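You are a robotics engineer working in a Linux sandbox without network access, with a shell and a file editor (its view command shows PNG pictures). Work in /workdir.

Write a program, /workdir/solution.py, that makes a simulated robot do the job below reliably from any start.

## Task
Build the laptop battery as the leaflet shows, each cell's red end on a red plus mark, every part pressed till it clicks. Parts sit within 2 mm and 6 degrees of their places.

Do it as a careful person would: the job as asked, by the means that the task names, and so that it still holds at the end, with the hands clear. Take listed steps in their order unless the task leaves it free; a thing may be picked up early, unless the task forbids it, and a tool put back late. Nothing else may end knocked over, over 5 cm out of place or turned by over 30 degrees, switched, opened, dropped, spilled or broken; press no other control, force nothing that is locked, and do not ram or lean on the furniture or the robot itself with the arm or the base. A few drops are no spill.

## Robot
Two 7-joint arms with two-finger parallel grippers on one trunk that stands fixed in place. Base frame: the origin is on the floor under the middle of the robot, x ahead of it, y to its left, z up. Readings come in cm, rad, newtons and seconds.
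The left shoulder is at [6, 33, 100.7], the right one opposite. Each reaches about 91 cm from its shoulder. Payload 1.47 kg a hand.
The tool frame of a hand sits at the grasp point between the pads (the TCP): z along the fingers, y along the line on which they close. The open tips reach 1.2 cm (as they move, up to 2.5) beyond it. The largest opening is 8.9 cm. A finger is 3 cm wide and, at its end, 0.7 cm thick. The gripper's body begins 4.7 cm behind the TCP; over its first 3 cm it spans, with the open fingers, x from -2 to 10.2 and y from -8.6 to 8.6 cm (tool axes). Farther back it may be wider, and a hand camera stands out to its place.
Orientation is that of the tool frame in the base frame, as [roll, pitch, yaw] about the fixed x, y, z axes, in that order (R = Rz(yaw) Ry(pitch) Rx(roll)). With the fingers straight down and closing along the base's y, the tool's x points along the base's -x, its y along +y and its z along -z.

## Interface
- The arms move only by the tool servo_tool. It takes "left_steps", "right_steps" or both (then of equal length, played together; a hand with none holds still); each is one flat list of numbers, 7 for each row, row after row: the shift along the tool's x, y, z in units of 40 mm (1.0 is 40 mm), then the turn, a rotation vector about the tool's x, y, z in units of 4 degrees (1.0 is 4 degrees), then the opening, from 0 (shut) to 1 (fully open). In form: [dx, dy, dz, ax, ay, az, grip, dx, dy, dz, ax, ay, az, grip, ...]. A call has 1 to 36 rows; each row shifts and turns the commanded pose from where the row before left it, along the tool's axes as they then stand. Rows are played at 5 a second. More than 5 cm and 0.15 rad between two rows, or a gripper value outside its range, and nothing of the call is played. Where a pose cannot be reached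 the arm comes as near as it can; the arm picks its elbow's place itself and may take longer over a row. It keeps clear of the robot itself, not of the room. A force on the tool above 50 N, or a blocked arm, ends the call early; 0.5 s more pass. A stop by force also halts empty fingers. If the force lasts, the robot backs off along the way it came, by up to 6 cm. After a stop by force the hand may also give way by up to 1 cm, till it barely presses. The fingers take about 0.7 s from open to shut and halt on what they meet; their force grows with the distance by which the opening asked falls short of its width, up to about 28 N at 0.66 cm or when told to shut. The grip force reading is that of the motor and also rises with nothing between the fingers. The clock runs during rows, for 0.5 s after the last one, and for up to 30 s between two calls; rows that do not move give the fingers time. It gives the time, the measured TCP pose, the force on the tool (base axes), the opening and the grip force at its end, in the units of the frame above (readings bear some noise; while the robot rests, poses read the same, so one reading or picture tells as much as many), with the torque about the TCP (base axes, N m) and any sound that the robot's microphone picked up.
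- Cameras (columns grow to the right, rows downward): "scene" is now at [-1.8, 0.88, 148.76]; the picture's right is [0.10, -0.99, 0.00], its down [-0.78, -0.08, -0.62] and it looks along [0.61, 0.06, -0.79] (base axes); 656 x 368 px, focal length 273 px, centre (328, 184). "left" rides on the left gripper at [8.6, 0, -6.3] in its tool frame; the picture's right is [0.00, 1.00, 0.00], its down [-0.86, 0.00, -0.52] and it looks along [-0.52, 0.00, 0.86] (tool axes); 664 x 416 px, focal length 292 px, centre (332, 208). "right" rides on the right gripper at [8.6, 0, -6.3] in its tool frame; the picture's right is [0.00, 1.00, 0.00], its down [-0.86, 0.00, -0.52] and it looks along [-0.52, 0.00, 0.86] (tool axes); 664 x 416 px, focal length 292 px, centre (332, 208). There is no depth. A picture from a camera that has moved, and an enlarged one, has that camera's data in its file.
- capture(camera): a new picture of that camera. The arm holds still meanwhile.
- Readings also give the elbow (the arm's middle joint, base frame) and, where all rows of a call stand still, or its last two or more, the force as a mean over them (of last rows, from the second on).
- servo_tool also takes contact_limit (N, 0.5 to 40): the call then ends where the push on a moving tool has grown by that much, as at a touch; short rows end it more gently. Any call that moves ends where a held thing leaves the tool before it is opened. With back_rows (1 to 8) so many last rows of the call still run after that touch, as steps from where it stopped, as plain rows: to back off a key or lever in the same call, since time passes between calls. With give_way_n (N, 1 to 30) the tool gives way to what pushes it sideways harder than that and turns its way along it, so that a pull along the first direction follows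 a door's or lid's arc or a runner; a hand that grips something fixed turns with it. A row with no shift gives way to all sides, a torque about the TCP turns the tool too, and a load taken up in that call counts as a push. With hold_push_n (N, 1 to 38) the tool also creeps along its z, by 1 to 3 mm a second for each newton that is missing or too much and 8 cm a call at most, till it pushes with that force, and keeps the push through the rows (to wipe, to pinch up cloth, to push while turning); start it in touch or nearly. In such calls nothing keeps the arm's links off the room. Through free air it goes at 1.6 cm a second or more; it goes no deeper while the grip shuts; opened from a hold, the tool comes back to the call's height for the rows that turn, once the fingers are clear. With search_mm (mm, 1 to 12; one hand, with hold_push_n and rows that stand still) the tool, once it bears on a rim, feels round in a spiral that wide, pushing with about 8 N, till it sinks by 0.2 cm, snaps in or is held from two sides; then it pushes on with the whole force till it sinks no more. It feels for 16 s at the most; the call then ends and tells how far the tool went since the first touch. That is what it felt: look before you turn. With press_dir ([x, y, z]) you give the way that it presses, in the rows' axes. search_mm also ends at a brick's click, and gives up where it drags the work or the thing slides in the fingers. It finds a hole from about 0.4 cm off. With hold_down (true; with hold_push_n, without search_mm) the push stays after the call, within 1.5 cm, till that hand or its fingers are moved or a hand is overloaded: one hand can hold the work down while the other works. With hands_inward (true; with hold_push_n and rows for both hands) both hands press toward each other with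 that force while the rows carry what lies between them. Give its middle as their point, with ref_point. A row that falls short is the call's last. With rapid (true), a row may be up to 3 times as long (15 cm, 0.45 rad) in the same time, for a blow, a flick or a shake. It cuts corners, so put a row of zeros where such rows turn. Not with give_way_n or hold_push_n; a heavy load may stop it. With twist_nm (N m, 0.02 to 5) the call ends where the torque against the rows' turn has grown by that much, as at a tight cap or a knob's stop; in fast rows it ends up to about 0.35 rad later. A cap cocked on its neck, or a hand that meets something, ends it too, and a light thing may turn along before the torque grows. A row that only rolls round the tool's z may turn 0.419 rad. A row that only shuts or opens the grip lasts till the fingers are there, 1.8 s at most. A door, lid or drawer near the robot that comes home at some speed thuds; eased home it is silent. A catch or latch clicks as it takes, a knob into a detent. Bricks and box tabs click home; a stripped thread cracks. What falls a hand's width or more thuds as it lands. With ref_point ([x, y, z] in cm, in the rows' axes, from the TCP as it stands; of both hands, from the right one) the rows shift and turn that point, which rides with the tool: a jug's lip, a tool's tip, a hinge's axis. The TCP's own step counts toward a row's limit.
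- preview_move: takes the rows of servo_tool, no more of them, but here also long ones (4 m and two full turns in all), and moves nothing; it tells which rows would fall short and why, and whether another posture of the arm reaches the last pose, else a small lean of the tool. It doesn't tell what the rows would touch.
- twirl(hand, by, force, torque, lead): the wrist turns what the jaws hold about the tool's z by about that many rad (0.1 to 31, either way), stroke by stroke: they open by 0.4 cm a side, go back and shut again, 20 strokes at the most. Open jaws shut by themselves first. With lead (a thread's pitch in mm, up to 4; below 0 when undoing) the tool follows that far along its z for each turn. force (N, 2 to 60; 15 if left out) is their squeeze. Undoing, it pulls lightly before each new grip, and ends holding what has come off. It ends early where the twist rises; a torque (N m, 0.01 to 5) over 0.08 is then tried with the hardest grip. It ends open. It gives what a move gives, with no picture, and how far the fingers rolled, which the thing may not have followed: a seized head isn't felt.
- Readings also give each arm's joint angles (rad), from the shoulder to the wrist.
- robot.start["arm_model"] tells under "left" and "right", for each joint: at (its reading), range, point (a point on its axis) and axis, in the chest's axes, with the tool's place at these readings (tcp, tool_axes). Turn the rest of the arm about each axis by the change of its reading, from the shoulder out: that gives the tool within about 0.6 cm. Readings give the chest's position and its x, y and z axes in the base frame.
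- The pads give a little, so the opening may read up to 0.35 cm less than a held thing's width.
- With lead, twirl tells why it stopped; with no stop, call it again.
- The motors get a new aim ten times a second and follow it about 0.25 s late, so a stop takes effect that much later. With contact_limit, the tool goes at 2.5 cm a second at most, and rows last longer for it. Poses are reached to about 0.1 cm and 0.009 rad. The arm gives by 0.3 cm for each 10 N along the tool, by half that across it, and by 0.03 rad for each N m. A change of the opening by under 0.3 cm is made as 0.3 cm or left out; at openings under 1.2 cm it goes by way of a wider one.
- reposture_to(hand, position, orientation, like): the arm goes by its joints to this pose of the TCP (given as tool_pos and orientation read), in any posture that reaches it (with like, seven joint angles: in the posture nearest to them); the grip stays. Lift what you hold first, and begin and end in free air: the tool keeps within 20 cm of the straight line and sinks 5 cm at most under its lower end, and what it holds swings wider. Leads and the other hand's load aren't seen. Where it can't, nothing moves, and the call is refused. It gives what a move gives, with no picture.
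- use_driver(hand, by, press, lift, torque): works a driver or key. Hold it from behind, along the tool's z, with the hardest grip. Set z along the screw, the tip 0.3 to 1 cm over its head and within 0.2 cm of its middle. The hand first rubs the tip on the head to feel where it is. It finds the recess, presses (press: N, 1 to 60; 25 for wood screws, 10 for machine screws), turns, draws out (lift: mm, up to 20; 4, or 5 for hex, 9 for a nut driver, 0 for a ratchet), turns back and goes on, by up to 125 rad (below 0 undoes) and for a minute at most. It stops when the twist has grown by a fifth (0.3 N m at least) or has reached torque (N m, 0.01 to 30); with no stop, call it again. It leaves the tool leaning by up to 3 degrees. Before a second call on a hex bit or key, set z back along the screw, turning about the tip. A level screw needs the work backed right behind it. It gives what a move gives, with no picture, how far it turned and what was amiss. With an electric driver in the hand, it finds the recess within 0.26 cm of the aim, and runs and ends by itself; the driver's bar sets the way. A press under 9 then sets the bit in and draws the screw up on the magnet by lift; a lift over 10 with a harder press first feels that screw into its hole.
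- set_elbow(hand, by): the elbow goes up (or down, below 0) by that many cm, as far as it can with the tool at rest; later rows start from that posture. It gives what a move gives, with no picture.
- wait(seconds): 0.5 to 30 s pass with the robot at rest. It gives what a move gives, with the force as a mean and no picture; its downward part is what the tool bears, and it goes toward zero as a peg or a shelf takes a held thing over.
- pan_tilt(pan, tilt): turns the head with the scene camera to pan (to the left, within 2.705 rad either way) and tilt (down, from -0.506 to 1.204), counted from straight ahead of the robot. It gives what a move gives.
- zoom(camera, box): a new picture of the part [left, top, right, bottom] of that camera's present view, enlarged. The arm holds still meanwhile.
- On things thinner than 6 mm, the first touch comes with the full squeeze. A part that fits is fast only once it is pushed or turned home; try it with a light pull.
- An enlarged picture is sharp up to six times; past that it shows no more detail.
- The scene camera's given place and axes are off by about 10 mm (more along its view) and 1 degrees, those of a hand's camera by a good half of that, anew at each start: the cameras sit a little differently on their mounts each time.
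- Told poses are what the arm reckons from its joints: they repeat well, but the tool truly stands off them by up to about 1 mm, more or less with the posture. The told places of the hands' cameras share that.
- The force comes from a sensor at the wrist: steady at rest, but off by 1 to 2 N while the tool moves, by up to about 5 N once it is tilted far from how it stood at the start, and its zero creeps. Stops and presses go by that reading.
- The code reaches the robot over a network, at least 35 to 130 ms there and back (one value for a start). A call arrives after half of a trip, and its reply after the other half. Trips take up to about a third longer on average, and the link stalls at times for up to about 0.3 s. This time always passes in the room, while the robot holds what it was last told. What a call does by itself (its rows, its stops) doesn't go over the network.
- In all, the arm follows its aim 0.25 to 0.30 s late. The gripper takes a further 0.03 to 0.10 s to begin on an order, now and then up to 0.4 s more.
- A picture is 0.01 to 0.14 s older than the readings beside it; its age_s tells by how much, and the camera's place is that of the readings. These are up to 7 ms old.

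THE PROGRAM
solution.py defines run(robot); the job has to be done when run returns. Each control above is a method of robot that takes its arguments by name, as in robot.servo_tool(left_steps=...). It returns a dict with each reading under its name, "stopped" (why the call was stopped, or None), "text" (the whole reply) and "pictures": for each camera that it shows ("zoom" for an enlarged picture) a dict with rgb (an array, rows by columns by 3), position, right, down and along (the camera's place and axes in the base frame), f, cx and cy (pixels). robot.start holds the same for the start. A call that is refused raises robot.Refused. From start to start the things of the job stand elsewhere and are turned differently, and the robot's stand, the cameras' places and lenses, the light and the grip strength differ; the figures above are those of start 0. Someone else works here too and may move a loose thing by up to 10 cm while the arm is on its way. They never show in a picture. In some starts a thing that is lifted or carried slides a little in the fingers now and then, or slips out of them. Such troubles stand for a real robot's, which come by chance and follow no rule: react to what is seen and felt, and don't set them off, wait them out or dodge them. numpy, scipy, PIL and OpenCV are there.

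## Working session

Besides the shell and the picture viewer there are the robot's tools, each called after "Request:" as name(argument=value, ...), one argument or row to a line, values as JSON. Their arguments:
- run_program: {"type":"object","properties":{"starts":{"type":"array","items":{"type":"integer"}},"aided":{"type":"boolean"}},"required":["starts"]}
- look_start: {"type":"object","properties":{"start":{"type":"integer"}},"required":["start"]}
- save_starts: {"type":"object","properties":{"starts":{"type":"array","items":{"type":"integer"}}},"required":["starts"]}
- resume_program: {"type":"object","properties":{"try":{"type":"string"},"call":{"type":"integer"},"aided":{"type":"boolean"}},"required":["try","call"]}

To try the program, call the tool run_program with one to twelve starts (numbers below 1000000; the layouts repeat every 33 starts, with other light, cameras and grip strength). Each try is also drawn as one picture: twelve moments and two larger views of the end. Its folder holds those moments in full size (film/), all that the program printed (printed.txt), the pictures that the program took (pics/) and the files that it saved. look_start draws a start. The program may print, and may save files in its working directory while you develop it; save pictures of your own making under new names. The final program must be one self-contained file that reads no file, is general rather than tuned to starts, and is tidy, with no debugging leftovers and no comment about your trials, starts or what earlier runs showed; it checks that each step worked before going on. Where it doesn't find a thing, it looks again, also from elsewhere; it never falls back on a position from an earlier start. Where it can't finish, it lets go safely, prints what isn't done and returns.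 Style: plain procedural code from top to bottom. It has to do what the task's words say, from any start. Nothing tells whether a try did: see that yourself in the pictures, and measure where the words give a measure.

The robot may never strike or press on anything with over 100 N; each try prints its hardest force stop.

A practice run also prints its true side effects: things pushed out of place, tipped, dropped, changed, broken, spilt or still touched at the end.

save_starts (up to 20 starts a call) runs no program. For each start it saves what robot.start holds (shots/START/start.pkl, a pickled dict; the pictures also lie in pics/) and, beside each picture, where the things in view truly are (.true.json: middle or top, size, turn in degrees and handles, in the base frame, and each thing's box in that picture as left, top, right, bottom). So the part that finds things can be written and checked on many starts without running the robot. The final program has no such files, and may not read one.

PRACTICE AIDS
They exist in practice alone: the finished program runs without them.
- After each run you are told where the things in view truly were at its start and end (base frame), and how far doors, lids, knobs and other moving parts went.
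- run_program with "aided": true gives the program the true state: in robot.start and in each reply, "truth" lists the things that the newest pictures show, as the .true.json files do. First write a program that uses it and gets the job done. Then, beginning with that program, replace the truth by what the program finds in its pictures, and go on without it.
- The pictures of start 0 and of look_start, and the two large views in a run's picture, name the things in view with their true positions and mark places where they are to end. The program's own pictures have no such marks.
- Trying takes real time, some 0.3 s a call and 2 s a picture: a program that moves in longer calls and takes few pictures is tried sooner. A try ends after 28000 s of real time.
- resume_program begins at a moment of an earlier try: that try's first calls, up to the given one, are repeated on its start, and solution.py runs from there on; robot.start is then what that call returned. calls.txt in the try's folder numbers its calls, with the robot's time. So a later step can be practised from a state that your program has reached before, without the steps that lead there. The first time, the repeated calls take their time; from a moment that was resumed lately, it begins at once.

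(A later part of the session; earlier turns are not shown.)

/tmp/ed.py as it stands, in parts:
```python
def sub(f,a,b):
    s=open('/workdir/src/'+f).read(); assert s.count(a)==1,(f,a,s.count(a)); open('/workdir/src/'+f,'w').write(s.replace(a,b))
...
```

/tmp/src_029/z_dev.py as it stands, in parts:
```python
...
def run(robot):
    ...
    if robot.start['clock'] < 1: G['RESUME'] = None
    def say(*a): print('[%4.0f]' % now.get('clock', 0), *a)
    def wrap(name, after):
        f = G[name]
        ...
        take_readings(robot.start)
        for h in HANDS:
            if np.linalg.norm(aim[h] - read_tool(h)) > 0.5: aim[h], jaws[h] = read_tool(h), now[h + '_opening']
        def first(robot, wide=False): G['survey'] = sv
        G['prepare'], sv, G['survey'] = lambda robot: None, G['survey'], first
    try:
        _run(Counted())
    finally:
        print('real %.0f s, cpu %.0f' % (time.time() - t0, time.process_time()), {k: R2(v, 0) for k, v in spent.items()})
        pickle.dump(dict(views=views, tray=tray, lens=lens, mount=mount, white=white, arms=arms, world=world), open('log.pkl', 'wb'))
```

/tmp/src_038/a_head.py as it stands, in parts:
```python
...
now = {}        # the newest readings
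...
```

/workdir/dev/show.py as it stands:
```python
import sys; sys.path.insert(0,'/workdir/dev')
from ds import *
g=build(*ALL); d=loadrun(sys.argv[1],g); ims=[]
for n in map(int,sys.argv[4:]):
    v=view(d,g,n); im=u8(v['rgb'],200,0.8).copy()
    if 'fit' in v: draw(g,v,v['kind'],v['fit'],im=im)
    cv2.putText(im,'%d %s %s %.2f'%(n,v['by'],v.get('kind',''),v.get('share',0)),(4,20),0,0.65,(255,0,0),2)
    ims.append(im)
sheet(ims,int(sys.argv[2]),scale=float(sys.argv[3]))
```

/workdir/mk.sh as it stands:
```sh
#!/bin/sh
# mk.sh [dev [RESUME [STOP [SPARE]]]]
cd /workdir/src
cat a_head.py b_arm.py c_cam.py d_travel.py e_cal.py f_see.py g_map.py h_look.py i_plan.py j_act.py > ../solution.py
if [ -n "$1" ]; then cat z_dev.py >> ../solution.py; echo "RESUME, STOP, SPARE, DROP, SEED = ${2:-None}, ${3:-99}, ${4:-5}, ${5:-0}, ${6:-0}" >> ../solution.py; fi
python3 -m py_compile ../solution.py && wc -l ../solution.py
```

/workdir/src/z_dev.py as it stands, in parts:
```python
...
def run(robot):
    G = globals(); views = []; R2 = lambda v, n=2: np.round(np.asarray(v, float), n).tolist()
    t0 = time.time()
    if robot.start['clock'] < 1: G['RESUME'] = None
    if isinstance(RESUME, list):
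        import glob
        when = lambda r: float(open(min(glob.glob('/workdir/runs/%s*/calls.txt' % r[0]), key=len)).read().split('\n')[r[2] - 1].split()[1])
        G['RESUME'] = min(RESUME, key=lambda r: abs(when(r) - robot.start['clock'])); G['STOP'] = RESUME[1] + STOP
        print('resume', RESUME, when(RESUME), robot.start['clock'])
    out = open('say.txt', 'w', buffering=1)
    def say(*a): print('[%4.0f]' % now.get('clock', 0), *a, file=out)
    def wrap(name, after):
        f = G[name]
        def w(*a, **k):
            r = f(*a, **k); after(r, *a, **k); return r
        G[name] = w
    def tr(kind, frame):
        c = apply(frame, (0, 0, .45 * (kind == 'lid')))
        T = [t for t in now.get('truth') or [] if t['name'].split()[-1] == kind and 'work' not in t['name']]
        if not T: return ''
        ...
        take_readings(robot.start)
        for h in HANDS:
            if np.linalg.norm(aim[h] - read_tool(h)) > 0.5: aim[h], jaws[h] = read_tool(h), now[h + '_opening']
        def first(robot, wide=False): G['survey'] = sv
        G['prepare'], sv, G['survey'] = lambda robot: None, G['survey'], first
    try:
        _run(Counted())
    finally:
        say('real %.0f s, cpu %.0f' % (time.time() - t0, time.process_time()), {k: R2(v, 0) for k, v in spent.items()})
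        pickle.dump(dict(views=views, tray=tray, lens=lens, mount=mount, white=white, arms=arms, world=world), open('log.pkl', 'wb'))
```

Request:
resume_program(
  try="029_start43",
  call=384,
  aided=true,
)

```text
start 43: the program ran to its end; ended at 667 s after 73 calls; force stops 0; side effects: none; picture: runs/038_start43/film.png
truly, at the start (base frame, cm): control board middle [52.0, 9.0, 75.9], turned -90.0 degrees; yellow contact block middle [44.4, -4.3, 75.6], turned -89.0 degrees; battery cell middle [54.5, 28.4, 75.7], turned -34.0 degrees; battery cell middle [48.1, 5.9, 75.7], turned -76.0 degrees; battery cell middle [72.9, 23.3, 75.7], turned -127.0 degrees; battery cell middle [66.8, -22.4, 75.7], turned 48.0 degrees; battery cell middle [68.1, 37.2, 75.7], turned -166.0 degrees; battery cell middle [70.7, -14.7, 75.7], turned 38.0 degrees; battery lid middle [72.5, 2.5, 75.9], turned -99.0 degrees; grey battery foot middle [47.7, 28.4, 75.3], turned 174.0 degrees; grey battery foot middle [53.1, -20.2, 75.3], turned 175.0 degrees; battery work board middle [59.5, 7.0, 74.7], turned -90.0 degrees; battery shell middle [61.5, 7.0, 75.6], turned -90.0 degrees
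truly, at the end (base frame, cm): control board middle [61.5, 8.4, 75.5], turned -90.0 degrees; yellow contact block middle [61.6, -3.5, 75.9], turned -91.0 degrees; battery cell middle [63.6, 13.9, 76.0], turned -90.0 degrees; battery cell middle [63.6, 7.0, 76.0], turned -90.0 degrees; battery cell middle [72.9, 23.3, 75.7], turned -127.0 degrees; battery cell middle [63.7, 0.1, 76.1], turned -90.0 degrees; battery cell middle [68.1, 37.2, 75.7], turned -166.0 degrees; battery cell middle [70.7, -14.7, 75.7], turned 38.0 degrees; battery lid middle [72.5, 2.5, 75.9], turned -99.0 degrees; grey battery foot middle [47.7, 28.4, 75.3], turned 174.0 degrees; battery work board middle [59.5, 7.0, 74.7], turned -90.0 degrees; battery shell middle [61.5, 7.0, 75.6], turned -90.0 degrees
resume ('029_start43', 4, 384) 551.5 551.5
[ 552] == step 4 cell call 384
[ 559] examine right cell [66.9, -22.4, 75.6] v1 FAILED sh 0.92
[ 582] SURVEY False ce fo li ce ce ce fo 
[ 595] examine left cell [65.7, 2.6, 76.7] v8 ERR [-0.02, -0.07, -0.02] yaw -0 tilt 103/20 sh 0.72
[ 595]  plan right w1.8 gap0.3 lean19 roll13 tip[0.02, 0.0, -0.14]
[ 614]  pick ok sh 0.69 shift [0.1, 0.14, 0.0] open 1.83 None
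[ 622]    repost glide True before 0.30 after 0.01
[ 626]  held v9 [-0.22, -0.01, 0.03] [-0.0, 0.4, 0.0] sh 0.72/0.73 ERR [0.04, 0.07, -0.06] yaw 0 tilt 91/0 off [0.0, 0.03, 0.02]
[ 631]   feel True over seat [-0.0, 0.0, 0.61] [0.5, -1.1, -0.9]
[ 634]  insert in
[ 643]   feel True over seat [0.07, -0.01, 0.56] [0.7, -1.1, -0.6]
[ 650]   press clicked [[-0.0, -1.0, 6.0], [-0.0, 0.0, 6.0], [-0.0, 0.0, 6.0]]
[ 663]  check v11 True [-0.03, 0.03, 0.16] [0.0, -0.0, 0.1] sh 0.69 ERR [-0.02, 0.09, 0.06] yaw 0 tilt 86/0
Not done: cell, cell, cell, lid, foot, foot
real 167 s, cpu 18 {'reposture_to': [16.0, 53.0], 'servo_tool': [45.0, 84.0], 'capture': [6.0, 6.0], 'zoom': [6.0, 8.0]}
```

```bash
cd /tmp; cat > e37.py <<'E'
from ed import *
sub('z_dev.py','''    def say(*a): print('[%4.0f]' % now.get('clock', 0), *a)
''','''    out = open('say.txt', 'w', buffering=1)
    def say(*a): print('[%4.0f]' % now.get('clock', 0), *a, file=out)
''')
sub('z_dev.py','''        print('real %.0f s''','''        say('real %.0f s''')
E
python3 e37.py; cd /workdir; cp -r src /tmp/src_038; df -h /workdir | tail -1; du -sh runs; ./mk.sh dev None 99 25 0.5 2
```

```text
/dev/vda        252G  6.1G   76G   8% /
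4.6G	runs
1627 ../solution.py
```

Request:
run_program(
  starts=[66,67,68,69,70,71,72,73,74,75,76,77],
  aided=true,
)

```text
start 66: the program ran to its end; ended at 553 s after 337 calls; force stops 0; side effects: none; picture: runs/039_start66/film.png
truly, at the start (base frame, cm): control board middle [52.0, 4.0, 75.9], turned -90.0 degrees; yellow contact block middle [56.2, -26.8, 75.6], turned 136.0 degrees; battery cell middle [51.9, 22.2, 75.7], turned 70.0 degrees; battery cell middle [74.9, -20.5, 75.7], turned 92.0 degrees; battery cell middle [52.1, 32.3, 75.7], turned -114.0 degrees; battery cell middle [46.7, -19.8, 75.7], turned -59.0 degrees; battery cell middle [43.8, 15.2, 75.7], turned -130.0 degrees; battery cell middle [69.8, -22.6, 75.7], turned -72.0 degrees; battery lid middle [71.7, 2.0, 75.9], turned -90.0 degrees; grey battery foot middle [61.7, 23.3, 75.3], turned 30.0 degrees; grey battery foot middle [58.7, -16.6, 75.3], turned 72.0 degrees
truly, at the end (base frame, cm): control board middle [57.1, 3.3, 75.2], turned -91.0 degrees; yellow contact block middle [56.2, -26.8, 75.6], turned 136.0 degrees; battery cell middle [51.9, 22.2, 75.7], turned 70.0 degrees; battery cell middle [74.9, -20.5, 75.7], turned 92.0 degrees; battery cell middle [52.1, 32.3, 75.7], turned -114.0 degrees; battery cell middle [46.7, -19.8, 75.7], turned -59.0 degrees; battery cell middle [43.8, 15.2, 75.7], turned -130.0 degrees; battery cell middle [69.8, -22.6, 75.7], turned -72.0 degrees; battery lid middle [71.7, 2.0, 75.9], turned -90.0 degrees; grey battery foot middle [61.7, 23.3, 75.3], turned 30.0 degrees; grey battery foot middle [58.7, -16.6, 75.3], turned 72.0 degrees
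Not done: board, block, cell, cell, cell, cell, cell, cell, lid, foot, foot

start 67: the program ran to its end; ended at 2090 s after 1424 calls; force stops 0; side effects: none; picture: runs/039_start67/film.png
truly, at the start (base frame, cm): control board middle [52.0, 4.0, 75.9], turned -90.0 degrees; yellow contact block middle [55.8, -27.7, 75.6], turned -109.0 degrees; battery cell middle [58.4, 33.0, 75.7], turned -9.0 degrees; battery cell middle [45.8, 2.5, 75.7], turned 104.0 degrees; battery cell middle [48.0, 16.3, 75.7], turned 162.0 degrees; battery cell middle [45.7, -14.3, 75.7], turned -32.0 degrees; battery cell middle [50.0, 28.7, 75.7], turned 68.0 degrees; battery cell middle [70.0, -16.7, 75.7], turned -78.0 degrees; battery lid middle [71.7, 2.0, 75.9], turned -90.0 degrees; grey battery foot middle [70.4, 22.5, 75.3], turned 113.0 degrees; grey battery foot middle [65.6, -12.3, 75.3], turned -54.0 degrees; battery work board middle [59.5, 2.0, 74.7], turned -90.0 degrees; battery shell middle [61.5, 2.0, 75.6], turned -90.0 degrees
truly, at the end (base frame, cm): yellow contact block middle [61.6, -8.5, 75.9], turned -90.0 degrees; battery lid middle [61.6, 2.0, 77.1], turned -90.0 degrees; grey battery foot middle [61.6, -6.6, 77.8], turned 90.0 degrees; grey battery foot middle [61.6, 10.6, 77.8], turned -87.0 degrees
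The battery is built.

start 68: the program ran to its end; ended at 1555 s after 1010 calls; force stops 0; side effects: none; picture: runs/039_start68/film.png
truly, at the start (base frame, cm): control board middle [52.0, -1.0, 75.9], turned -90.0 degrees; yellow contact block middle [48.3, -5.0, 75.6], turned -17.0 degrees; battery cell middle [49.2, 13.5, 75.7], turned -178.0 degrees; battery cell middle [67.4, -32.3, 75.7], turned 86.0 degrees; battery cell middle [67.7, 11.5, 75.7], turned 18.0 degrees; battery cell middle [43.3, -14.0, 75.7], turned -142.0 degrees; battery cell middle [49.7, 23.6, 75.7], turned 61.0 degrees; battery cell middle [53.4, -22.4, 75.7], turned 103.0 degrees; battery lid middle [71.7, -3.0, 75.9], turned -90.0 degrees; grey battery foot middle [65.7, 30.4, 75.3], turned 95.0 degrees; grey battery foot middle [50.7, -11.6, 75.3], turned 179.0 degrees; battery work board middle [59.5, -3.0, 74.7], turned -90.0 degrees; battery shell middle [61.5, -3.0, 75.6], turned -90.0 degrees
truly, at the end (base frame, cm): yellow contact block middle [61.6, -13.5, 75.9], turned -88.0 degrees; battery lid middle [61.6, -3.0, 77.1], turned -90.0 degrees; grey battery foot middle [61.6, -11.6, 77.8], turned 90.0 degrees
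The battery is built.

start 69: the program ran to its end; ended at 1739 s after 1089 calls; force stops 0; side effects: none; picture: runs/039_start69/film.png
truly, at the start (base frame, cm): control board middle [52.0, -1.0, 75.9], turned -90.0 degrees; yellow contact block middle [44.0, -17.7, 75.6], turned 138.0 degrees; battery cell middle [74.6, 16.3, 75.7], turned -121.0 degrees; battery cell middle [51.0, -26.6, 75.7], turned 113.0 degrees; battery cell middle [73.4, 23.6, 75.7], turned 23.0 degrees; battery cell middle [57.7, -31.2, 75.7], turned 94.0 degrees; battery cell middle [57.0, 30.5, 75.7], turned -120.0 degrees; battery cell middle [43.7, -3.3, 75.7], turned 142.0 degrees; battery lid middle [71.7, -3.0, 75.9], turned -90.0 degrees; grey battery foot middle [51.3, 23.3, 75.3], turned 101.0 degrees; grey battery foot middle [45.5, -21.6, 75.3], turned -167.0 degrees; battery work board middle [59.5, -3.0, 74.7], turned -90.0 degrees; battery shell middle [61.5, -3.0, 75.6], turned -90.0 degrees
truly, at the end (base frame, cm): control board middle [61.5, -1.6, 75.5], turned -90.0 degrees; yellow contact block middle [61.5, -13.5, 75.9], turned -91.0 degrees; battery cell middle [47.5, 1.5, 75.7], turned 90.0 degrees; battery cell middle [63.6, 3.9, 76.1], turned -90.0 degrees; battery cell middle [61.6, -0.8, 76.8], turned -92.0 degrees; battery cell middle [63.6, -9.9, 76.1], turned -90.0 degrees; battery cell middle [59.4, 3.9, 76.1], turned -90.0 degrees; battery cell middle [63.6, -3.0, 76.0], turned -90.0 degrees; battery lid middle [71.7, -3.0, 75.9], turned -90.0 degrees; grey battery foot middle [51.3, 23.3, 75.3], turned 101.0 degrees; grey battery foot middle [45.5, -21.6, 75.3], turned -167.0 degrees
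Not done: cell, cell, lid, foot, foot

start 70: the program ran to its end; ended at 1247 s after 852 calls; force stops 0; side effects: none; picture: runs/039_start70/film.png
truly, at the start (base frame, cm): control board middle [42.0, 4.0, 75.9], turned -90.0 degrees; yellow contact block middle [58.3, -26.0, 75.6], turned 132.0 degrees; battery cell middle [63.4, 24.5, 75.7], turned -102.0 degrees; battery cell middle [34.8, -11.3, 75.7], turned 89.0 degrees; battery cell middle [55.9, 17.1, 75.7], turned 144.0 degrees; battery cell middle [53.3, -16.4, 75.7], turned -142.0 degrees; battery cell middle [40.2, 16.2, 75.7], turned -113.0 degrees; battery cell middle [63.8, -24.0, 75.7], turned 92.0 degrees; battery lid middle [61.7, 2.0, 75.9], turned -90.0 degrees; grey battery foot middle [49.2, 34.7, 75.3], turned 61.0 degrees; grey battery foot middle [65.0, -17.4, 75.3], turned -159.0 degrees; battery shell middle [51.5, 2.0, 75.6], turned -90.0 degrees; battery work board middle [49.5, 2.0, 74.7], turned -90.0 degrees; battery leaflet middle [83.4, 2.0, 87.3], turned -84.0 degrees
truly, at the end (base frame, cm): yellow contact block middle [51.6, -8.5, 75.9], turned -90.0 degrees; battery lid middle [51.6, 2.0, 77.1], turned -90.0 degrees; grey battery foot middle [51.6, 10.6, 77.8], turned 90.0 degrees; grey battery foot middle [51.6, -6.6, 77.8], turned -91.0 degrees; battery work board middle [49.5, 2.0, 74.7], turned -90.0 degrees; battery shell middle [51.6, 2.0, 75.6], turned -90.0 degrees
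The battery is built.

start 71: the program ran to its end; ended at 1549 s after 1062 calls; force stops 0; side effects: none; picture: runs/039_start71/film.png
truly, at the start (base frame, cm): control board middle [57.0, -1.0, 75.9], turned -90.0 degrees; yellow contact block middle [46.3, -18.7, 74.8], turned -96.0 degrees; battery cell middle [53.5, 18.6, 75.7], turned 109.0 degrees; battery cell middle [54.4, -29.2, 75.7], turned -161.0 degrees; battery cell middle [51.3, 3.5, 75.7], turned -38.0 degrees; battery cell middle [50.9, -12.0, 75.7], turned -82.0 degrees; battery cell middle [75.9, 28.9, 75.7], turned -101.0 degrees; battery cell middle [73.9, -20.9, 75.7], turned 138.0 degrees; battery lid middle [76.7, -3.0, 75.9], turned -90.0 degrees; grey battery foot middle [58.0, 28.9, 75.3], turned -164.0 degrees; grey battery foot middle [70.6, -32.7, 75.3], turned -131.0 degrees; battery work board middle [64.5, -3.0, 74.7], turned -90.0 degrees; battery shell middle [66.5, -3.0, 75.6], turned -90.0 degrees
truly, at the end (base frame, cm): yellow contact block middle [66.6, -13.5, 75.9], turned -90.0 degrees; battery lid middle [66.5, -3.0, 77.2], turned -90.0 degrees; grey battery foot middle [66.5, 5.6, 77.9], turned -90.0 degrees; grey battery foot middle [66.6, -11.6, 77.9], turned -90.0 degrees
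The battery is built.

start 72: the program ran to its end; ended at 2047 s after 1343 calls; force stops 0; side effects: none; picture: runs/039_start72/film.png
truly, at the start (base frame, cm): control board middle [52.0, -1.0, 75.9], turned -90.0 degrees; yellow contact block middle [46.2, -8.4, 75.6], turned -107.0 degrees; battery cell middle [80.5, 20.3, 74.9], turned 97.0 degrees; battery cell middle [69.7, -26.8, 75.7], turned 6.0 degrees; battery cell middle [46.8, 0.7, 75.7], turned -92.0 degrees; battery cell middle [46.0, -14.5, 75.7], turned 44.0 degrees; battery cell middle [52.7, 29.5, 75.7], turned 135.0 degrees; battery cell middle [53.4, -27.4, 75.7], turned 95.0 degrees; battery lid middle [71.7, -3.0, 75.9], turned -90.0 degrees; grey battery foot middle [55.1, 9.3, 75.3], turned 175.0 degrees; grey battery foot middle [55.6, -8.8, 75.3], turned -70.0 degrees; battery work board middle [59.5, -3.0, 74.7], turned -90.0 degrees; battery shell middle [61.5, -3.0, 75.6], turned -90.0 degrees
truly, at the end (base frame, cm): yellow contact block middle [61.6, -13.5, 75.9], turned -90.0 degrees; battery lid middle [61.6, -3.0, 77.1], turned -90.0 degrees; grey battery foot middle [61.6, -11.6, 77.8], turned -90.0 degrees; grey battery foot middle [61.6, 5.6, 77.8], turned -87.0 degrees
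The battery is built.

start 73: the program ran to its end; ended at 1382 s after 905 calls; force stops 0; side effects: none; picture: runs/039_start73/film.png
truly, at the start (base frame, cm): control board middle [57.0, -1.0, 75.9], turned -90.0 degrees; yellow contact block middle [66.5, -18.7, 75.6], turned 17.0 degrees; battery cell middle [51.5, 11.7, 75.7], turned -126.0 degrees; battery cell middle [73.4, -19.5, 75.7], turned -175.0 degrees; battery cell middle [76.3, 27.9, 75.7], turned -80.0 degrees; battery cell middle [73.1, -30.0, 75.7], turned 43.0 degrees; battery cell middle [63.0, 15.0, 75.7], turned 41.0 degrees; battery cell middle [58.6, -30.5, 75.7], turned 103.0 degrees; battery lid middle [76.7, -3.0, 75.9], turned -90.0 degrees; grey battery foot middle [76.1, 12.1, 75.3], turned 131.0 degrees; grey battery foot middle [47.5, -15.1, 75.2], turned 118.0 degrees; battery work board middle [64.5, -3.0, 74.7], turned -90.0 degrees; battery shell middle [66.5, -3.0, 75.6], turned -90.0 degrees
truly, at the end (base frame, cm): yellow contact block middle [66.6, -13.5, 75.9], turned -90.0 degrees; battery lid middle [66.6, -3.0, 77.1], turned -90.0 degrees; grey battery foot middle [66.6, -11.6, 77.8], turned 90.0 degrees; grey battery foot middle [66.6, 5.6, 77.8], turned 90.0 degrees
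The battery is built.

start 74: the program ran to its end; ended at 1315 s after 895 calls; force stops 0; side effects: none; picture: runs/039_start74/film.png
truly, at the start (base frame, cm): control board middle [52.0, -1.0, 75.9], turned -90.0 degrees; yellow contact block middle [42.3, -11.6, 75.4], turned -156.0 degrees; battery cell middle [47.8, 2.2, 75.7], turned 94.0 degrees; battery cell middle [45.4, -21.0, 75.7], turned -176.0 degrees; battery cell middle [68.2, 22.6, 75.7], turned 40.0 degrees; battery cell middle [61.1, -30.4, 75.7], turned -174.0 degrees; battery cell middle [55.5, 25.6, 75.7], turned 31.0 degrees; battery cell middle [48.2, -25.3, 75.7], turned -1.0 degrees; battery lid middle [71.3, -9.7, 75.9], turned 81.0 degrees; grey battery foot middle [73.4, 5.7, 75.3], turned 160.0 degrees; grey battery foot middle [73.1, -30.2, 75.3], turned 105.0 degrees; battery work board middle [59.5, -3.0, 74.7], turned -90.0 degrees; battery shell middle [61.5, -3.0, 75.6], turned -90.0 degrees
truly, at the end (base frame, cm): yellow contact block middle [61.6, -13.5, 75.9], turned -91.0 degrees; battery lid middle [61.6, -3.0, 77.1], turned -90.0 degrees; grey battery foot middle [61.6, -11.6, 77.8], turned 89.0 degrees; grey battery foot middle [61.6, 5.6, 77.8], turned 90.0 degrees
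The battery is built.

start 75: the program ran to its end; ended at 1836 s after 1074 calls; force stops 0; side effects: none; picture: runs/039_start75/film.png
truly, at the start (base frame, cm): control board middle [42.0, 14.0, 75.9], turned -90.0 degrees; yellow contact block middle [47.5, -7.1, 75.6], turned -86.0 degrees; battery cell middle [40.5, 23.9, 75.7], turned -167.0 degrees; battery cell middle [58.3, -16.7, 75.7], turned 104.0 degrees; battery cell middle [62.3, 39.8, 75.7], turned -168.0 degrees; battery cell middle [63.0, -8.7, 75.7], turned -28.0 degrees; battery cell middle [38.1, 33.9, 75.7], turned 21.0 degrees; battery cell middle [42.8, -14.6, 75.7], turned -54.0 degrees; battery lid middle [62.0, 9.2, 75.9], turned 88.0 degrees; grey battery foot middle [43.0, 44.8, 75.3], turned 70.0 degrees; grey battery foot middle [37.1, 0.9, 75.3], turned -68.0 degrees; battery shell middle [51.5, 12.0, 75.6], turned -90.0 degrees; battery work board middle [49.5, 12.0, 74.7], turned -90.0 degrees; battery leaflet middle [82.4, 6.4, 87.3], turned -83.0 degrees; purple cloth middle [72.5, 66.0, 75.4], its own corners [[60.8, 71.1, 75.2], [63.0, 60.1, 74.1], [77.6, 56.2, 74.1], [81.4, 77.1, 74.1]], 34% lying open
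truly, at the end (base frame, cm): control board middle [51.5, 13.4, 75.5], turned -90.0 degrees; yellow contact block middle [51.5, 1.5, 75.9], turned -91.0 degrees; battery cell middle [53.6, 18.9, 76.1], turned -90.0 degrees; battery cell middle [53.6, 5.1, 76.1], turned -90.0 degrees; battery cell middle [62.3, 39.7, 75.7], turned -168.0 degrees; battery cell middle [63.1, -8.6, 75.7], turned -28.0 degrees; battery cell middle [36.6, 20.8, 75.7], turned 90.0 degrees; battery cell middle [53.6, 12.0, 76.1], turned -90.0 degrees; battery lid middle [62.0, 9.2, 75.9], turned 88.0 degrees; grey battery foot middle [43.0, 44.8, 75.3], turned 70.0 degrees; grey battery foot middle [37.1, 0.9, 75.3], turned -68.0 degrees; battery work board middle [49.5, 12.0, 74.7], turned -90.0 degrees; battery shell middle [51.5, 12.0, 75.6], turned -90.0 degrees
Not done: cell, cell, cell, lid, foot, foot

start 76: the program ran to its end; ended at 1681 s after 1124 calls; force stops 0; side effects: none; picture: runs/039_start76/film.png
truly, at the start (base frame, cm): control board middle [52.0, 9.0, 75.9], turned -90.0 degrees; yellow contact block middle [44.4, -4.3, 75.6], turned -89.0 degrees; battery cell middle [54.5, 28.4, 75.7], turned -34.0 degrees; battery cell middle [48.1, 5.9, 75.7], turned -76.0 degrees; battery cell middle [72.9, 23.3, 75.7], turned -127.0 degrees; battery cell middle [66.8, -22.4, 75.7], turned 48.0 degrees; battery cell middle [68.1, 37.2, 75.7], turned -166.0 degrees; battery cell middle [70.7, -14.7, 75.7], turned 38.0 degrees; battery lid middle [72.5, 2.5, 75.9], turned -99.0 degrees; grey battery foot middle [47.7, 28.4, 75.3], turned 174.0 degrees; grey battery foot middle [53.1, -20.2, 75.3], turned 175.0 degrees; battery work board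 middle [59.5, 7.0, 74.7], turned -90.0 degrees; battery shell middle [61.5, 7.0, 75.6], turned -90.0 degrees
truly, at the end (base frame, cm): yellow contact block middle [61.6, -3.5, 75.9], turned -89.0 degrees; battery lid middle [61.5, 7.0, 77.2], turned -90.0 degrees; grey battery foot middle [61.5, 15.6, 77.9], turned 92.0 degrees; grey battery foot middle [61.5, -1.6, 77.9], turned 90.0 degrees; battery work board middle [59.5, 7.0, 74.7], turned -90.0 degrees; battery shell middle [61.6, 7.0, 75.6], turned -90.0 degrees
The battery is built.

start 77: the program ran to its end; ended at 1812 s after 1311 calls; force stops 0; side effects: none; picture: runs/039_start77/film.png
truly, at the start (base frame, cm): control board middle [47.0, -6.0, 75.9], turned -90.0 degrees; yellow contact block middle [58.5, -36.0, 75.6], turned 11.0 degrees; battery cell middle [43.6, 13.6, 75.7], turned 5.0 degrees; battery cell middle [64.0, -34.1, 75.7], turned -87.0 degrees; battery cell middle [70.7, 10.2, 75.7], turned 117.0 degrees; battery cell middle [44.1, -31.9, 75.7], turned -9.0 degrees; battery cell middle [57.0, 25.3, 75.7], turned 13.0 degrees; battery cell middle [58.4, -26.4, 75.7], turned -105.0 degrees; battery lid middle [66.7, -8.0, 75.9], turned -90.0 degrees; grey battery foot middle [45.1, 20.2, 75.3], turned 53.0 degrees; grey battery foot middle [53.2, -35.6, 75.3], turned -70.0 degrees; battery work board middle [54.5, -8.0, 74.7], turned -90.0 degrees; battery shell middle [56.5, -8.0, 75.6], turned -90.0 degrees
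truly, at the end (base frame, cm): yellow contact block middle [56.6, -18.5, 75.9], turned -90.0 degrees; battery lid middle [56.6, -8.0, 77.1], turned -90.0 degrees; grey battery foot middle [56.6, 0.6, 77.8], turned 90.0 degrees; grey battery foot middle [56.6, -16.6, 77.8], turned -90.0 degrees; battery work board middle [54.5, -8.0, 74.7], turned -90.0 degrees; battery shell middle [56.6, -8.0, 75.6], turned -90.0 degrees
The battery is built.
```

```bash
cd /workdir; for s in $(seq 66 77); do f=runs/039_start$s/say.txt; echo "$s drops $(grep -c TESTDROP $f) nat $(grep -c 'left the tool' $f) exFAIL $(grep -c 'examine.*FAILED' $f) noplan $(grep -c 'NO PLAN' $f) silent $(grep -c SILENT $f) pickF $(grep -c 'pick FAILED' $f) refused $(grep -c REFUSED $f) $(tail -1 $f | cut -c8-30)"; done; head -20 runs/039_start66/say.txt | cut -c1-170; echo; awk '/== step 6/{p=1} p' runs/039_start69/say.txt | grep -v repost | head -40 | cut -c1-170; echo;  awk '/== step 5/{p=1} p' runs/039_start75/say.txt | grep -v repost | head -40 | cut -c1-170
```

```text
66 drops 1 nat 0 exFAIL 1 noplan 16 silent 0 pickF 0 refused 0 real 891 s, cpu 144 {'r
67 drops 4 nat 3 exFAIL 14 noplan 0 silent 0 pickF 0 refused 0 real 3320 s, cpu 402 {'
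68 drops 6 nat 1 exFAIL 0 noplan 0 silent 0 pickF 0 refused 0 real 2548 s, cpu 211 {'
69 drops 6 nat 0 exFAIL 3 noplan 0 silent 0 pickF 1 refused 0 real 2763 s, cpu 261 {'
70 drops 5 nat 0 exFAIL 0 noplan 0 silent 0 pickF 0 refused 0 real 2073 s, cpu 153 {'
71 drops 6 nat 0 exFAIL 1 noplan 0 silent 0 pickF 1 refused 0 real 2405 s, cpu 192 {'
72 drops 8 nat 0 exFAIL 2 noplan 0 silent 0 pickF 1 refused 0 real 3141 s, cpu 241 {'
73 drops 5 nat 0 exFAIL 0 noplan 0 silent 0 pickF 0 refused 0 real 2172 s, cpu 165 {'
74 drops 3 nat 0 exFAIL 1 noplan 0 silent 0 pickF 0 refused 0 real 2075 s, cpu 133 {'
75 drops 4 nat 1 exFAIL 1 noplan 0 silent 0 pickF 1 refused 0 real 2676 s, cpu 241 {'
76 drops 5 nat 4 exFAIL 5 noplan 0 silent 0 pickF 0 refused 0 real 2533 s, cpu 227 {'
77 drops 5 nat 1 exFAIL 0 noplan 0 silent 0 pickF 0 refused 0 real 2869 s, cpu 198 {'
[  84] prepared {'left': [61.56, 2.02, 74.77], 'right': [61.49, 2.02, 74.79]}
[ 104] SURVEY False ce ce ce bl fo li bo ce ce ce fo 
[ 104] == step 0 board call 75
[ 120] examine left board [52.1, 4.0, 75.9] v8 ERR [0.07, 0.04, -0.05] yaw -0 tilt 0/0 sh 0.67
[ 120]  plan left w1.6 gap0.6 lean0 roll0 tip[1.4, -0.0, -0.1]
[ 135]  pick ok sh 0.78 shift [0.0, 0.01, -0.0] open 1.61 None
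[ 140]    TESTDROP 0.5 True [-0.0, -4.5, 3.7]
[ 140]  insert AMISS
[ 162] SURVEY False ce ce fo li ce ce bo ce ce bl fo fo 
[ 179] examine left board [57.2, 3.3, 75.2] v17 ERR [0.06, 0.04, -0.05] yaw 0 tilt 0/1 sh 0.59
[ 179]  plan NO PLAN
[ 199] examine left board [57.1, 3.3, 75.2] v21 ERR [0.04, 0.04, -0.03] yaw 0 tilt 0/2 sh 0.57
[ 199]  plan NO PLAN
[ 220] examine left board [57.2, 3.3, 75.1] v25 ERR [0.06, 0.05, -0.05] yaw 0 tilt 0/1 sh 0.58
[ 220]  plan NO PLAN
[ 241] examine left board [57.2, 3.4, 75.2] v29 ERR [0.06, 0.05, -0.04] yaw 0 tilt 0/1 sh 0.56
[ 241]  plan NO PLAN
[ 262] examine left board [57.2, 3.3, 75.2] v33 ERR [0.07, 0.02, -0.03] yaw 0 tilt 0/1 sh 0.56
[ 262]  plan NO PLAN
[ 284] examine left board [57.2, 3.3, 75.2] v37 ERR [0.06, 0.04, -0.02] yaw 0 tilt 0/1 sh 0.59

[ 945] == step 6 cell call 629
[ 957] examine left cell [73.6, 23.7, 75.7] v98 ERR [0.05, 0.13, 0.0] yaw 0 tilt 9/0 sh 0.87
[ 957]  plan left w1.8 gap0.6 lean0 roll0 tip[0.0, -0.0, -0.32]
[ 972]  pick ok sh 0.85 shift [-0.04, 0.02, 0.0] open 1.79 None
[ 985]    TESTDROP 0.93 True [-1.7, -0.6, 4.0]
[ 985]  insert AMISS
[1006] SURVEY False ce fo li ce fo 
[1013] examine right cell [61.6, -0.8, 76.8] v104 FAILED sh 0.09
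[1037] SURVEY False fo li ce ce fo 
[1045] examine right cell [61.7, -0.8, 76.8] v109 FAILED sh 0.09
[1096] SURVEY True li ce ce fo fo 
[1109] examine left cell [74.6, 16.5, 75.7] v122 ERR [0.04, 0.16, 0.0] yaw 0 tilt 9/0 sh 0.87
[1109]  plan left w1.8 gap0.6 lean0 roll0 tip[-0.0, -0.0, -0.32]
[1127]  pick ok sh 0.85 shift [0.03, -0.01, 0.0] open 1.79 None
[1155]   feel True over seat [0.02, -0.02, 0.7] [0.5, -0.1, -0.2]
[1158]  insert SET DOWN
[1172] examine right cell [47.4, -2.9, 75.7] v126 ERR [-0.04, -0.02, 0.02] yaw -0 tilt 9/0 sh 0.85
[1172]  plan right w1.8 gap0.6 lean0 roll0 tip[0.0, -0.0, -0.32]
[1187]  pick ok sh 0.87 shift [-0.02, 0.02, -0.0] open 1.79 None
[1202]   feel True over seat [0.03, 0.01, 0.72] [-0.4, -0.5, 0.3]
[1205]  insert SET DOWN
[1215] examine right cell [49.4, -10.5, 75.7] v130 ERR [-0.01, -0.03, -0.03] yaw -0 tilt 9/0 sh 0.85
[1215]  plan right w1.8 gap0.6 lean0 roll0 tip[-0.0, -0.0, -0.32]
[1230]  pick ok sh 0.87 shift [-0.01, 0.04, 0.0] open 1.79 None
[1241]   feel True over seat [-0.03, 0.01, 0.64] [-0.1, 0.0, -0.1]
[1244]  insert SET DOWN
[1257] examine left cell [51.7, 7.6, 75.7] v134 ERR [0.15, 0.13, -0.01] yaw -0 tilt 9/0 sh 0.79
[1257]  plan left w1.8 gap0.6 lean0 roll0 tip[0.0, -0.0, -0.32]
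[1271]  pick ok sh 0.86 shift [-0.08, 0.0, 0.0] open 1.79 None
[1286]   feel True over seat [0.01, 0.02, 0.67] [-0.1, 0.0, -0.1]
[1290]  insert SET DOWN
[1302] examine left cell [47.5, 1.6, 75.8] v138 ERR [0.05, 0.11, 0.12] yaw -0 tilt 9/0 sh 0.84
[1302]  plan left w1.8 gap0.6 lean0 roll0 tip[-0.0, 0.0, -0.32]
[1320]  pick ok sh 0.83 shift [0.07, 0.07, -0.0] open 1.79 None
[1329]   feel True over seat [0.07, -0.08, 0.81] [-0.1, 0.6, 0.0]
[1332]  insert SET DOWN
[1345] examine right cell [46.4, -7.7, 75.7] v142 ERR [-0.09, -0.04, 0.02] yaw -0 tilt 9/0 sh 0.85
[1345]  plan right w1.8 gap0.6 lean0 roll0 tip[0.0, -0.0, -0.32]
[1359]  pick ok sh 0.88 shift [-0.01, 0.01, -0.0] open 1.79 None
[1369]   feel True over seat [0.03, 0.02, 0.65] [-0.2, -0.2, -0.1]

[ 990] == step 5 cell call 628
[1008] examine left cell [43.5, 3.1, 75.6] v99 ERR [-0.03, 0.18, -0.05] yaw 0 tilt 135/0 sh 0.84
[1008]  plan left w1.8 gap0.6 lean0 roll0 tip[-0.0, 0.0, -0.32]
[1027]  pick ok sh 0.87 shift [0.01, 0.08, -0.0] open 1.81 None
[1030]    TESTDROP 0.7 False [-2.2, -3.3, 3.9]
[1030]  insert AMISS
[1054] SURVEY False li ce fo li ce ce fo 
[1072] examine left cell [43.2, 3.1, 75.6] v107 ERR [-0.02, 0.13, -0.09] yaw 0 tilt 141/0 sh 0.85
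[1072]  plan left w1.8 gap0.6 lean0 roll0 tip[-0.0, -0.0, -0.32]
[1091]  pick ok sh 0.87 shift [0.03, 0.05, 0.0] open 1.84 None
[1099]   feel True over seat [0.02, 0.01, 0.54] [1.7, 0.4, 0.0]
[1102]  insert SET DOWN
[1116] examine left cell [43.5, 2.9, 75.6] v111 ERR [-0.0, 0.11, -0.07] yaw -0 tilt 137/0 sh 0.85
[1116]  plan left w1.8 gap0.6 lean0 roll0 tip[-0.0, 0.0, -0.32]
[1135]  pick ok sh 0.87 shift [0.02, 0.04, 0.0] open 1.81 None
[1145]   feel True over seat [0.04, 0.02, 0.62] [1.1, 0.4, 0.2]
[1148]  insert SET DOWN
[1161] examine left cell [37.6, 12.0, 75.6] v115 ERR [-0.01, 0.2, -0.12] yaw -0 tilt 135/0 sh 0.84
[1161]  plan left w1.8 gap0.6 lean0 roll0 tip[0.0, -0.0, -0.32]
[1180]  pick ok sh 0.87 shift [-0.01, 0.03, 0.0] open 1.81 None
[1188]   feel True over seat [0.01, 0.01, 0.52] [1.2, 0.8, 0.2]
[1192]  insert SET DOWN
[1205] examine left cell [37.6, 16.4, 75.6] v119 ERR [-0.01, 0.14, -0.1] yaw -0 tilt 135/0 sh 0.85
[1205]  plan left w1.8 gap0.6 lean0 roll0 tip[-0.0, 0.0, -0.32]
[1224]  pick ok sh 0.86 shift [0.01, 0.02, 0.0] open 1.81 None
[1233]   feel True over seat [0.03, 0.02, 0.61] [1.5, 0.6, 0.0]
[1236]  insert SET DOWN
[1249] examine left cell [36.6, 21.0, 75.6] v123 ERR [-0.04, 0.17, -0.09] yaw -0 tilt 135/0 sh 0.85
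[1249]  plan left w1.8 gap0.6 lean0 roll0 tip[0.0, -0.0, -0.32]
[1268]  pick ok sh 0.86 shift [0.01, -0.0, 0.0] open 1.81 None
[1281]   feel True over seat [-0.0, -0.04, 0.58] [1.1, 0.3, -0.1]
[1284]  insert SET DOWN
[1297] examine right cell [40.6, -6.3, 75.6] v127 ERR [0.05, 0.01, -0.07] yaw -0 tilt 135/0 sh 0.84
[1297]  plan right w1.8 gap0.6 lean0 roll0 tip[-0.0, -0.0, -0.32]
[1312]  pick ok sh 0.88 shift [-0.01, 0.04, 0.0] open 1.81 None
[1325]   feel True over seat [0.05, -0.01, 0.62] [0.0, -0.7, 0.1]
[1328]  insert SET DOWN
[1345] examine left cell [39.6, 6.1, 75.6] v131 ERR [-0.05, 0.14, -0.1] yaw -0 tilt 135/0 sh 0.86
[1345]  plan left w1.8 gap0.6 lean0 roll0 tip[-0.0, 0.0, -0.32]
[1360]  pick ok sh 0.73 shift [0.0, -0.05, 0.0] open 1.81 None
```

```bash
cd /workdir; for s in 67 76 72; do echo == $s; grep -v "repost\|feel\|press\|held\|plan \|check\|insert in" runs/039_start$s/say.txt | grep -B4 -A2 "examine.*FAILED" | cut -c1-130 | head -70; done; python3 dev/show.py 039_start69 3 0.7 99 100 101 102 103 108
```

```text
== 67
[ 503]  pick ok sh 0.77 shift [0.05, -0.0, -0.0] open 1.8 None
[ 515]    TESTDROP 0.85 True [3.8, 1.5, 4.5]
[ 515]  insert AMISS
[ 537] SURVEY False fo ce li ce ce ce fo 
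[ 545] examine right cell [61.4, -2.1, 76.7] v51 FAILED sh 0.87
[ 570] SURVEY False ce li fo ce ce ce fo 
[ 578] examine right cell [61.9, -2.6, 76.7] v56 FAILED sh 0.82
[ 628] SURVEY True li ce fo ce ce ce fo 
[ 641] examine left cell [45.7, 2.5, 75.8] v69 ERR [0.03, 0.02, 0.06] yaw 0 tilt 9/0 sh 0.86
--
[ 752] examine left cell [48.9, 0.9, 75.7] v85 ERR [0.03, 0.03, 0.0] yaw 0 tilt 10/0 sh 0.87
[ 770]  pick ok sh 0.86 shift [0.03, 0.01, -0.0] open 1.83 None
[ 798]   EASE to -0.02  [[2.0, 0.0, 2.0], [0.0, 1.0, 3.0], [-0.0, 1.0, 4.0]]
[ 828] == step 5 cell call 560
[ 836] examine right cell [61.4, -1.8, 76.8] v90 FAILED sh 0.79
[ 859] SURVEY False ce li fo ce ce fo 
[ 866] examine right cell [61.4, -2.6, 76.7] v95 FAILED sh 0.85
[ 913] SURVEY True li ce fo fo ce ce 
[ 923] examine left cell [61.3, 27.9, 75.7] v108 ERR [0.13, 0.02, 0.01] yaw -0 tilt 9/0 sh 0.88
[ 938]  pick ok sh 0.85 shift [0.02, -0.01, -0.0] open 1.8 None
[ 980] == step 6 cell call 666
[ 988] examine right cell [61.3, -1.8, 76.8] v113 FAILED sh 0.84
[1012] SURVEY False ce li fo ce fo 
[1019] examine right cell [61.7, -2.6, 76.7] v118 FAILED sh 0.82
[1072] SURVEY True li ce fo fo ce 
[1086] examine right cell [69.9, -16.7, 75.7] v131 ERR [-0.04, -0.01, -0.05] yaw 0 tilt 9/0 sh 0.83
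--
[1117]   EASE to 0.38  [[-5.0, -1.0, 7.0], [-4.0, -1.0, 8.0], [-5.0, -2.0, 10.0]]
[1126]   EASE to 0.52  [[-4.0, 0.0, 6.0], [-3.0, 0.0, 7.0], [-5.0, -1.0, 10.0]]
[1136]   EASE to -0.02  [[-3.0, -2.0, 4.0], [-3.0, -1.0, 5.0], [-2.0, -1.0, 6.0]]
[1165] == step 7 cell call 799
[1168] examine right cell [61.6, -2.1, 76.7] v136 FAILED sh 0.82
[1192] SURVEY False li fo ce fo 
[1199] examine right cell [61.7, -2.6, 76.7] v141 FAILED sh 0.84
[1249] SURVEY True li fo ce fo 
[1257] examine right cell [61.5, -2.3, 76.8] v152 FAILED sh 0.79
[1279] SURVEY False li fo ce fo 
[1286] examine right cell [61.4, -2.6, 76.7] v157 FAILED sh 0.84
[1336] SURVEY True li fo ce fo 
[1343] examine right cell [61.4, -1.8, 76.8] v168 FAILED sh 0.81
[1366] SURVEY False li fo ce fo 
[1373] examine right cell [61.7, -2.6, 76.7] v173 FAILED sh 0.85
[1421] SURVEY True li fo fo ce 
[1429] examine right cell [61.4, -1.8, 76.8] v184 FAILED sh 0.82
[1455] SURVEY False li fo fo ce 
[1462] examine right cell [61.7, -2.6, 76.7] v189 FAILED sh 0.85
[1517] SURVEY True li fo fo ce 
[1531] examine right cell [61.5, -2.0, 76.5] v202 ERR [-0.01, -0.01, -0.03] yaw 1 tilt 135/1 sh 0.69
== 76
[ 178] SURVEY False ce ce ce fo li ce bo ce ce bl fo 
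[ 197] examine left board [61.5, 8.3, 75.8] v17 ERR [0.05, -0.09, -0.07] yaw -0 tilt 38/36 sh 0.72
[ 217]  pick ok sh 0.75 shift [-0.01, 0.07, 0.0] open 1.76 None
[ 235]  insert SET DOWN
[ 256] examine right board [50.4, -6.4, 76.0] v22 FAILED sh 0.47
[ 283] SURVEY False ce ce fo li ce ce bo ce ce bl fo 
[ 302] examine right board [50.1, -6.4, 75.1] v30 ERR [0.03, 0.08, -0.08] yaw -0 tilt 0/0 sh 0.70
--
[1411]  pick ok sh 0.90 shift [0.0, -0.01, 0.0] open 1.52 None
[1422]    TESTDROP 0.93 True [10.0, -0.2, 6.1]
[1440]  insert AMISS
[1457] SURVEY False fo 
[1463] examine right foot [62.9, -5.9, 75.3] v157 FAILED sh 0.64
[1481] SURVEY False fo 
[1488] examine right foot [62.8, -5.9, 75.3] v162 FAILED sh 0.59
[1523] SURVEY True fo 
[1530] examine right foot [63.3, -5.0, 75.3] v173 FAILED sh 0.66
[1549] SURVEY False fo 
[1556] examine right foot [62.9, -5.9, 75.3] v178 FAILED sh 0.60
[1593] SURVEY True fo 
[1609] examine right foot [61.3, -2.8, 78.1] v192 ERR [0.01, 0.06, -0.13] yaw 0 tilt 0/0 sh 0.88
== 72
[ 692]  insert AMISS
[ 714] SURVEY False ce li ce ce ce ce fo fo 
[ 730] examine right cell [67.4, -5.4, 75.9] v64 ERR [0.01, -0.11, 0.24] yaw 0 tilt 117/3 sh 0.65
[ 750]  pick FAILED sh 0.77 shift [-0.13, 0.07, -0.0] open 7.68 None
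[ 754] examine right cell [67.4, -5.4, 75.9] v66 FAILED sh 0.96
[ 777] SURVEY False ce li ce ce ce ce fo fo 
[ 792] examine right cell [47.8, -9.1, 75.8] v73 ERR [0.0, -0.01, 0.07] yaw -0 tilt 79/0 sh 0.85
--
[1883] SURVEY False fo 
[1899] examine right foot [66.2, -0.5, 75.6] v176 ERR [0.03, -0.13, -0.0] yaw 0 tilt 90/90 sh 0.85
[1919]  pick ok sh 0.83 shift [-0.03, -0.01, 0.0] open 2.3 None
[1942]  insert SET DOWN
[1950] examine right foot [61.7, -1.5, 78.8] v178 FAILED sh 0.87
[1967] SURVEY False fo 
[1983] examine right foot [47.1, -3.2, 75.3] v186 ERR [0.03, -0.08, 0.04] yaw -1 tilt 0/0 sh 0.89
```

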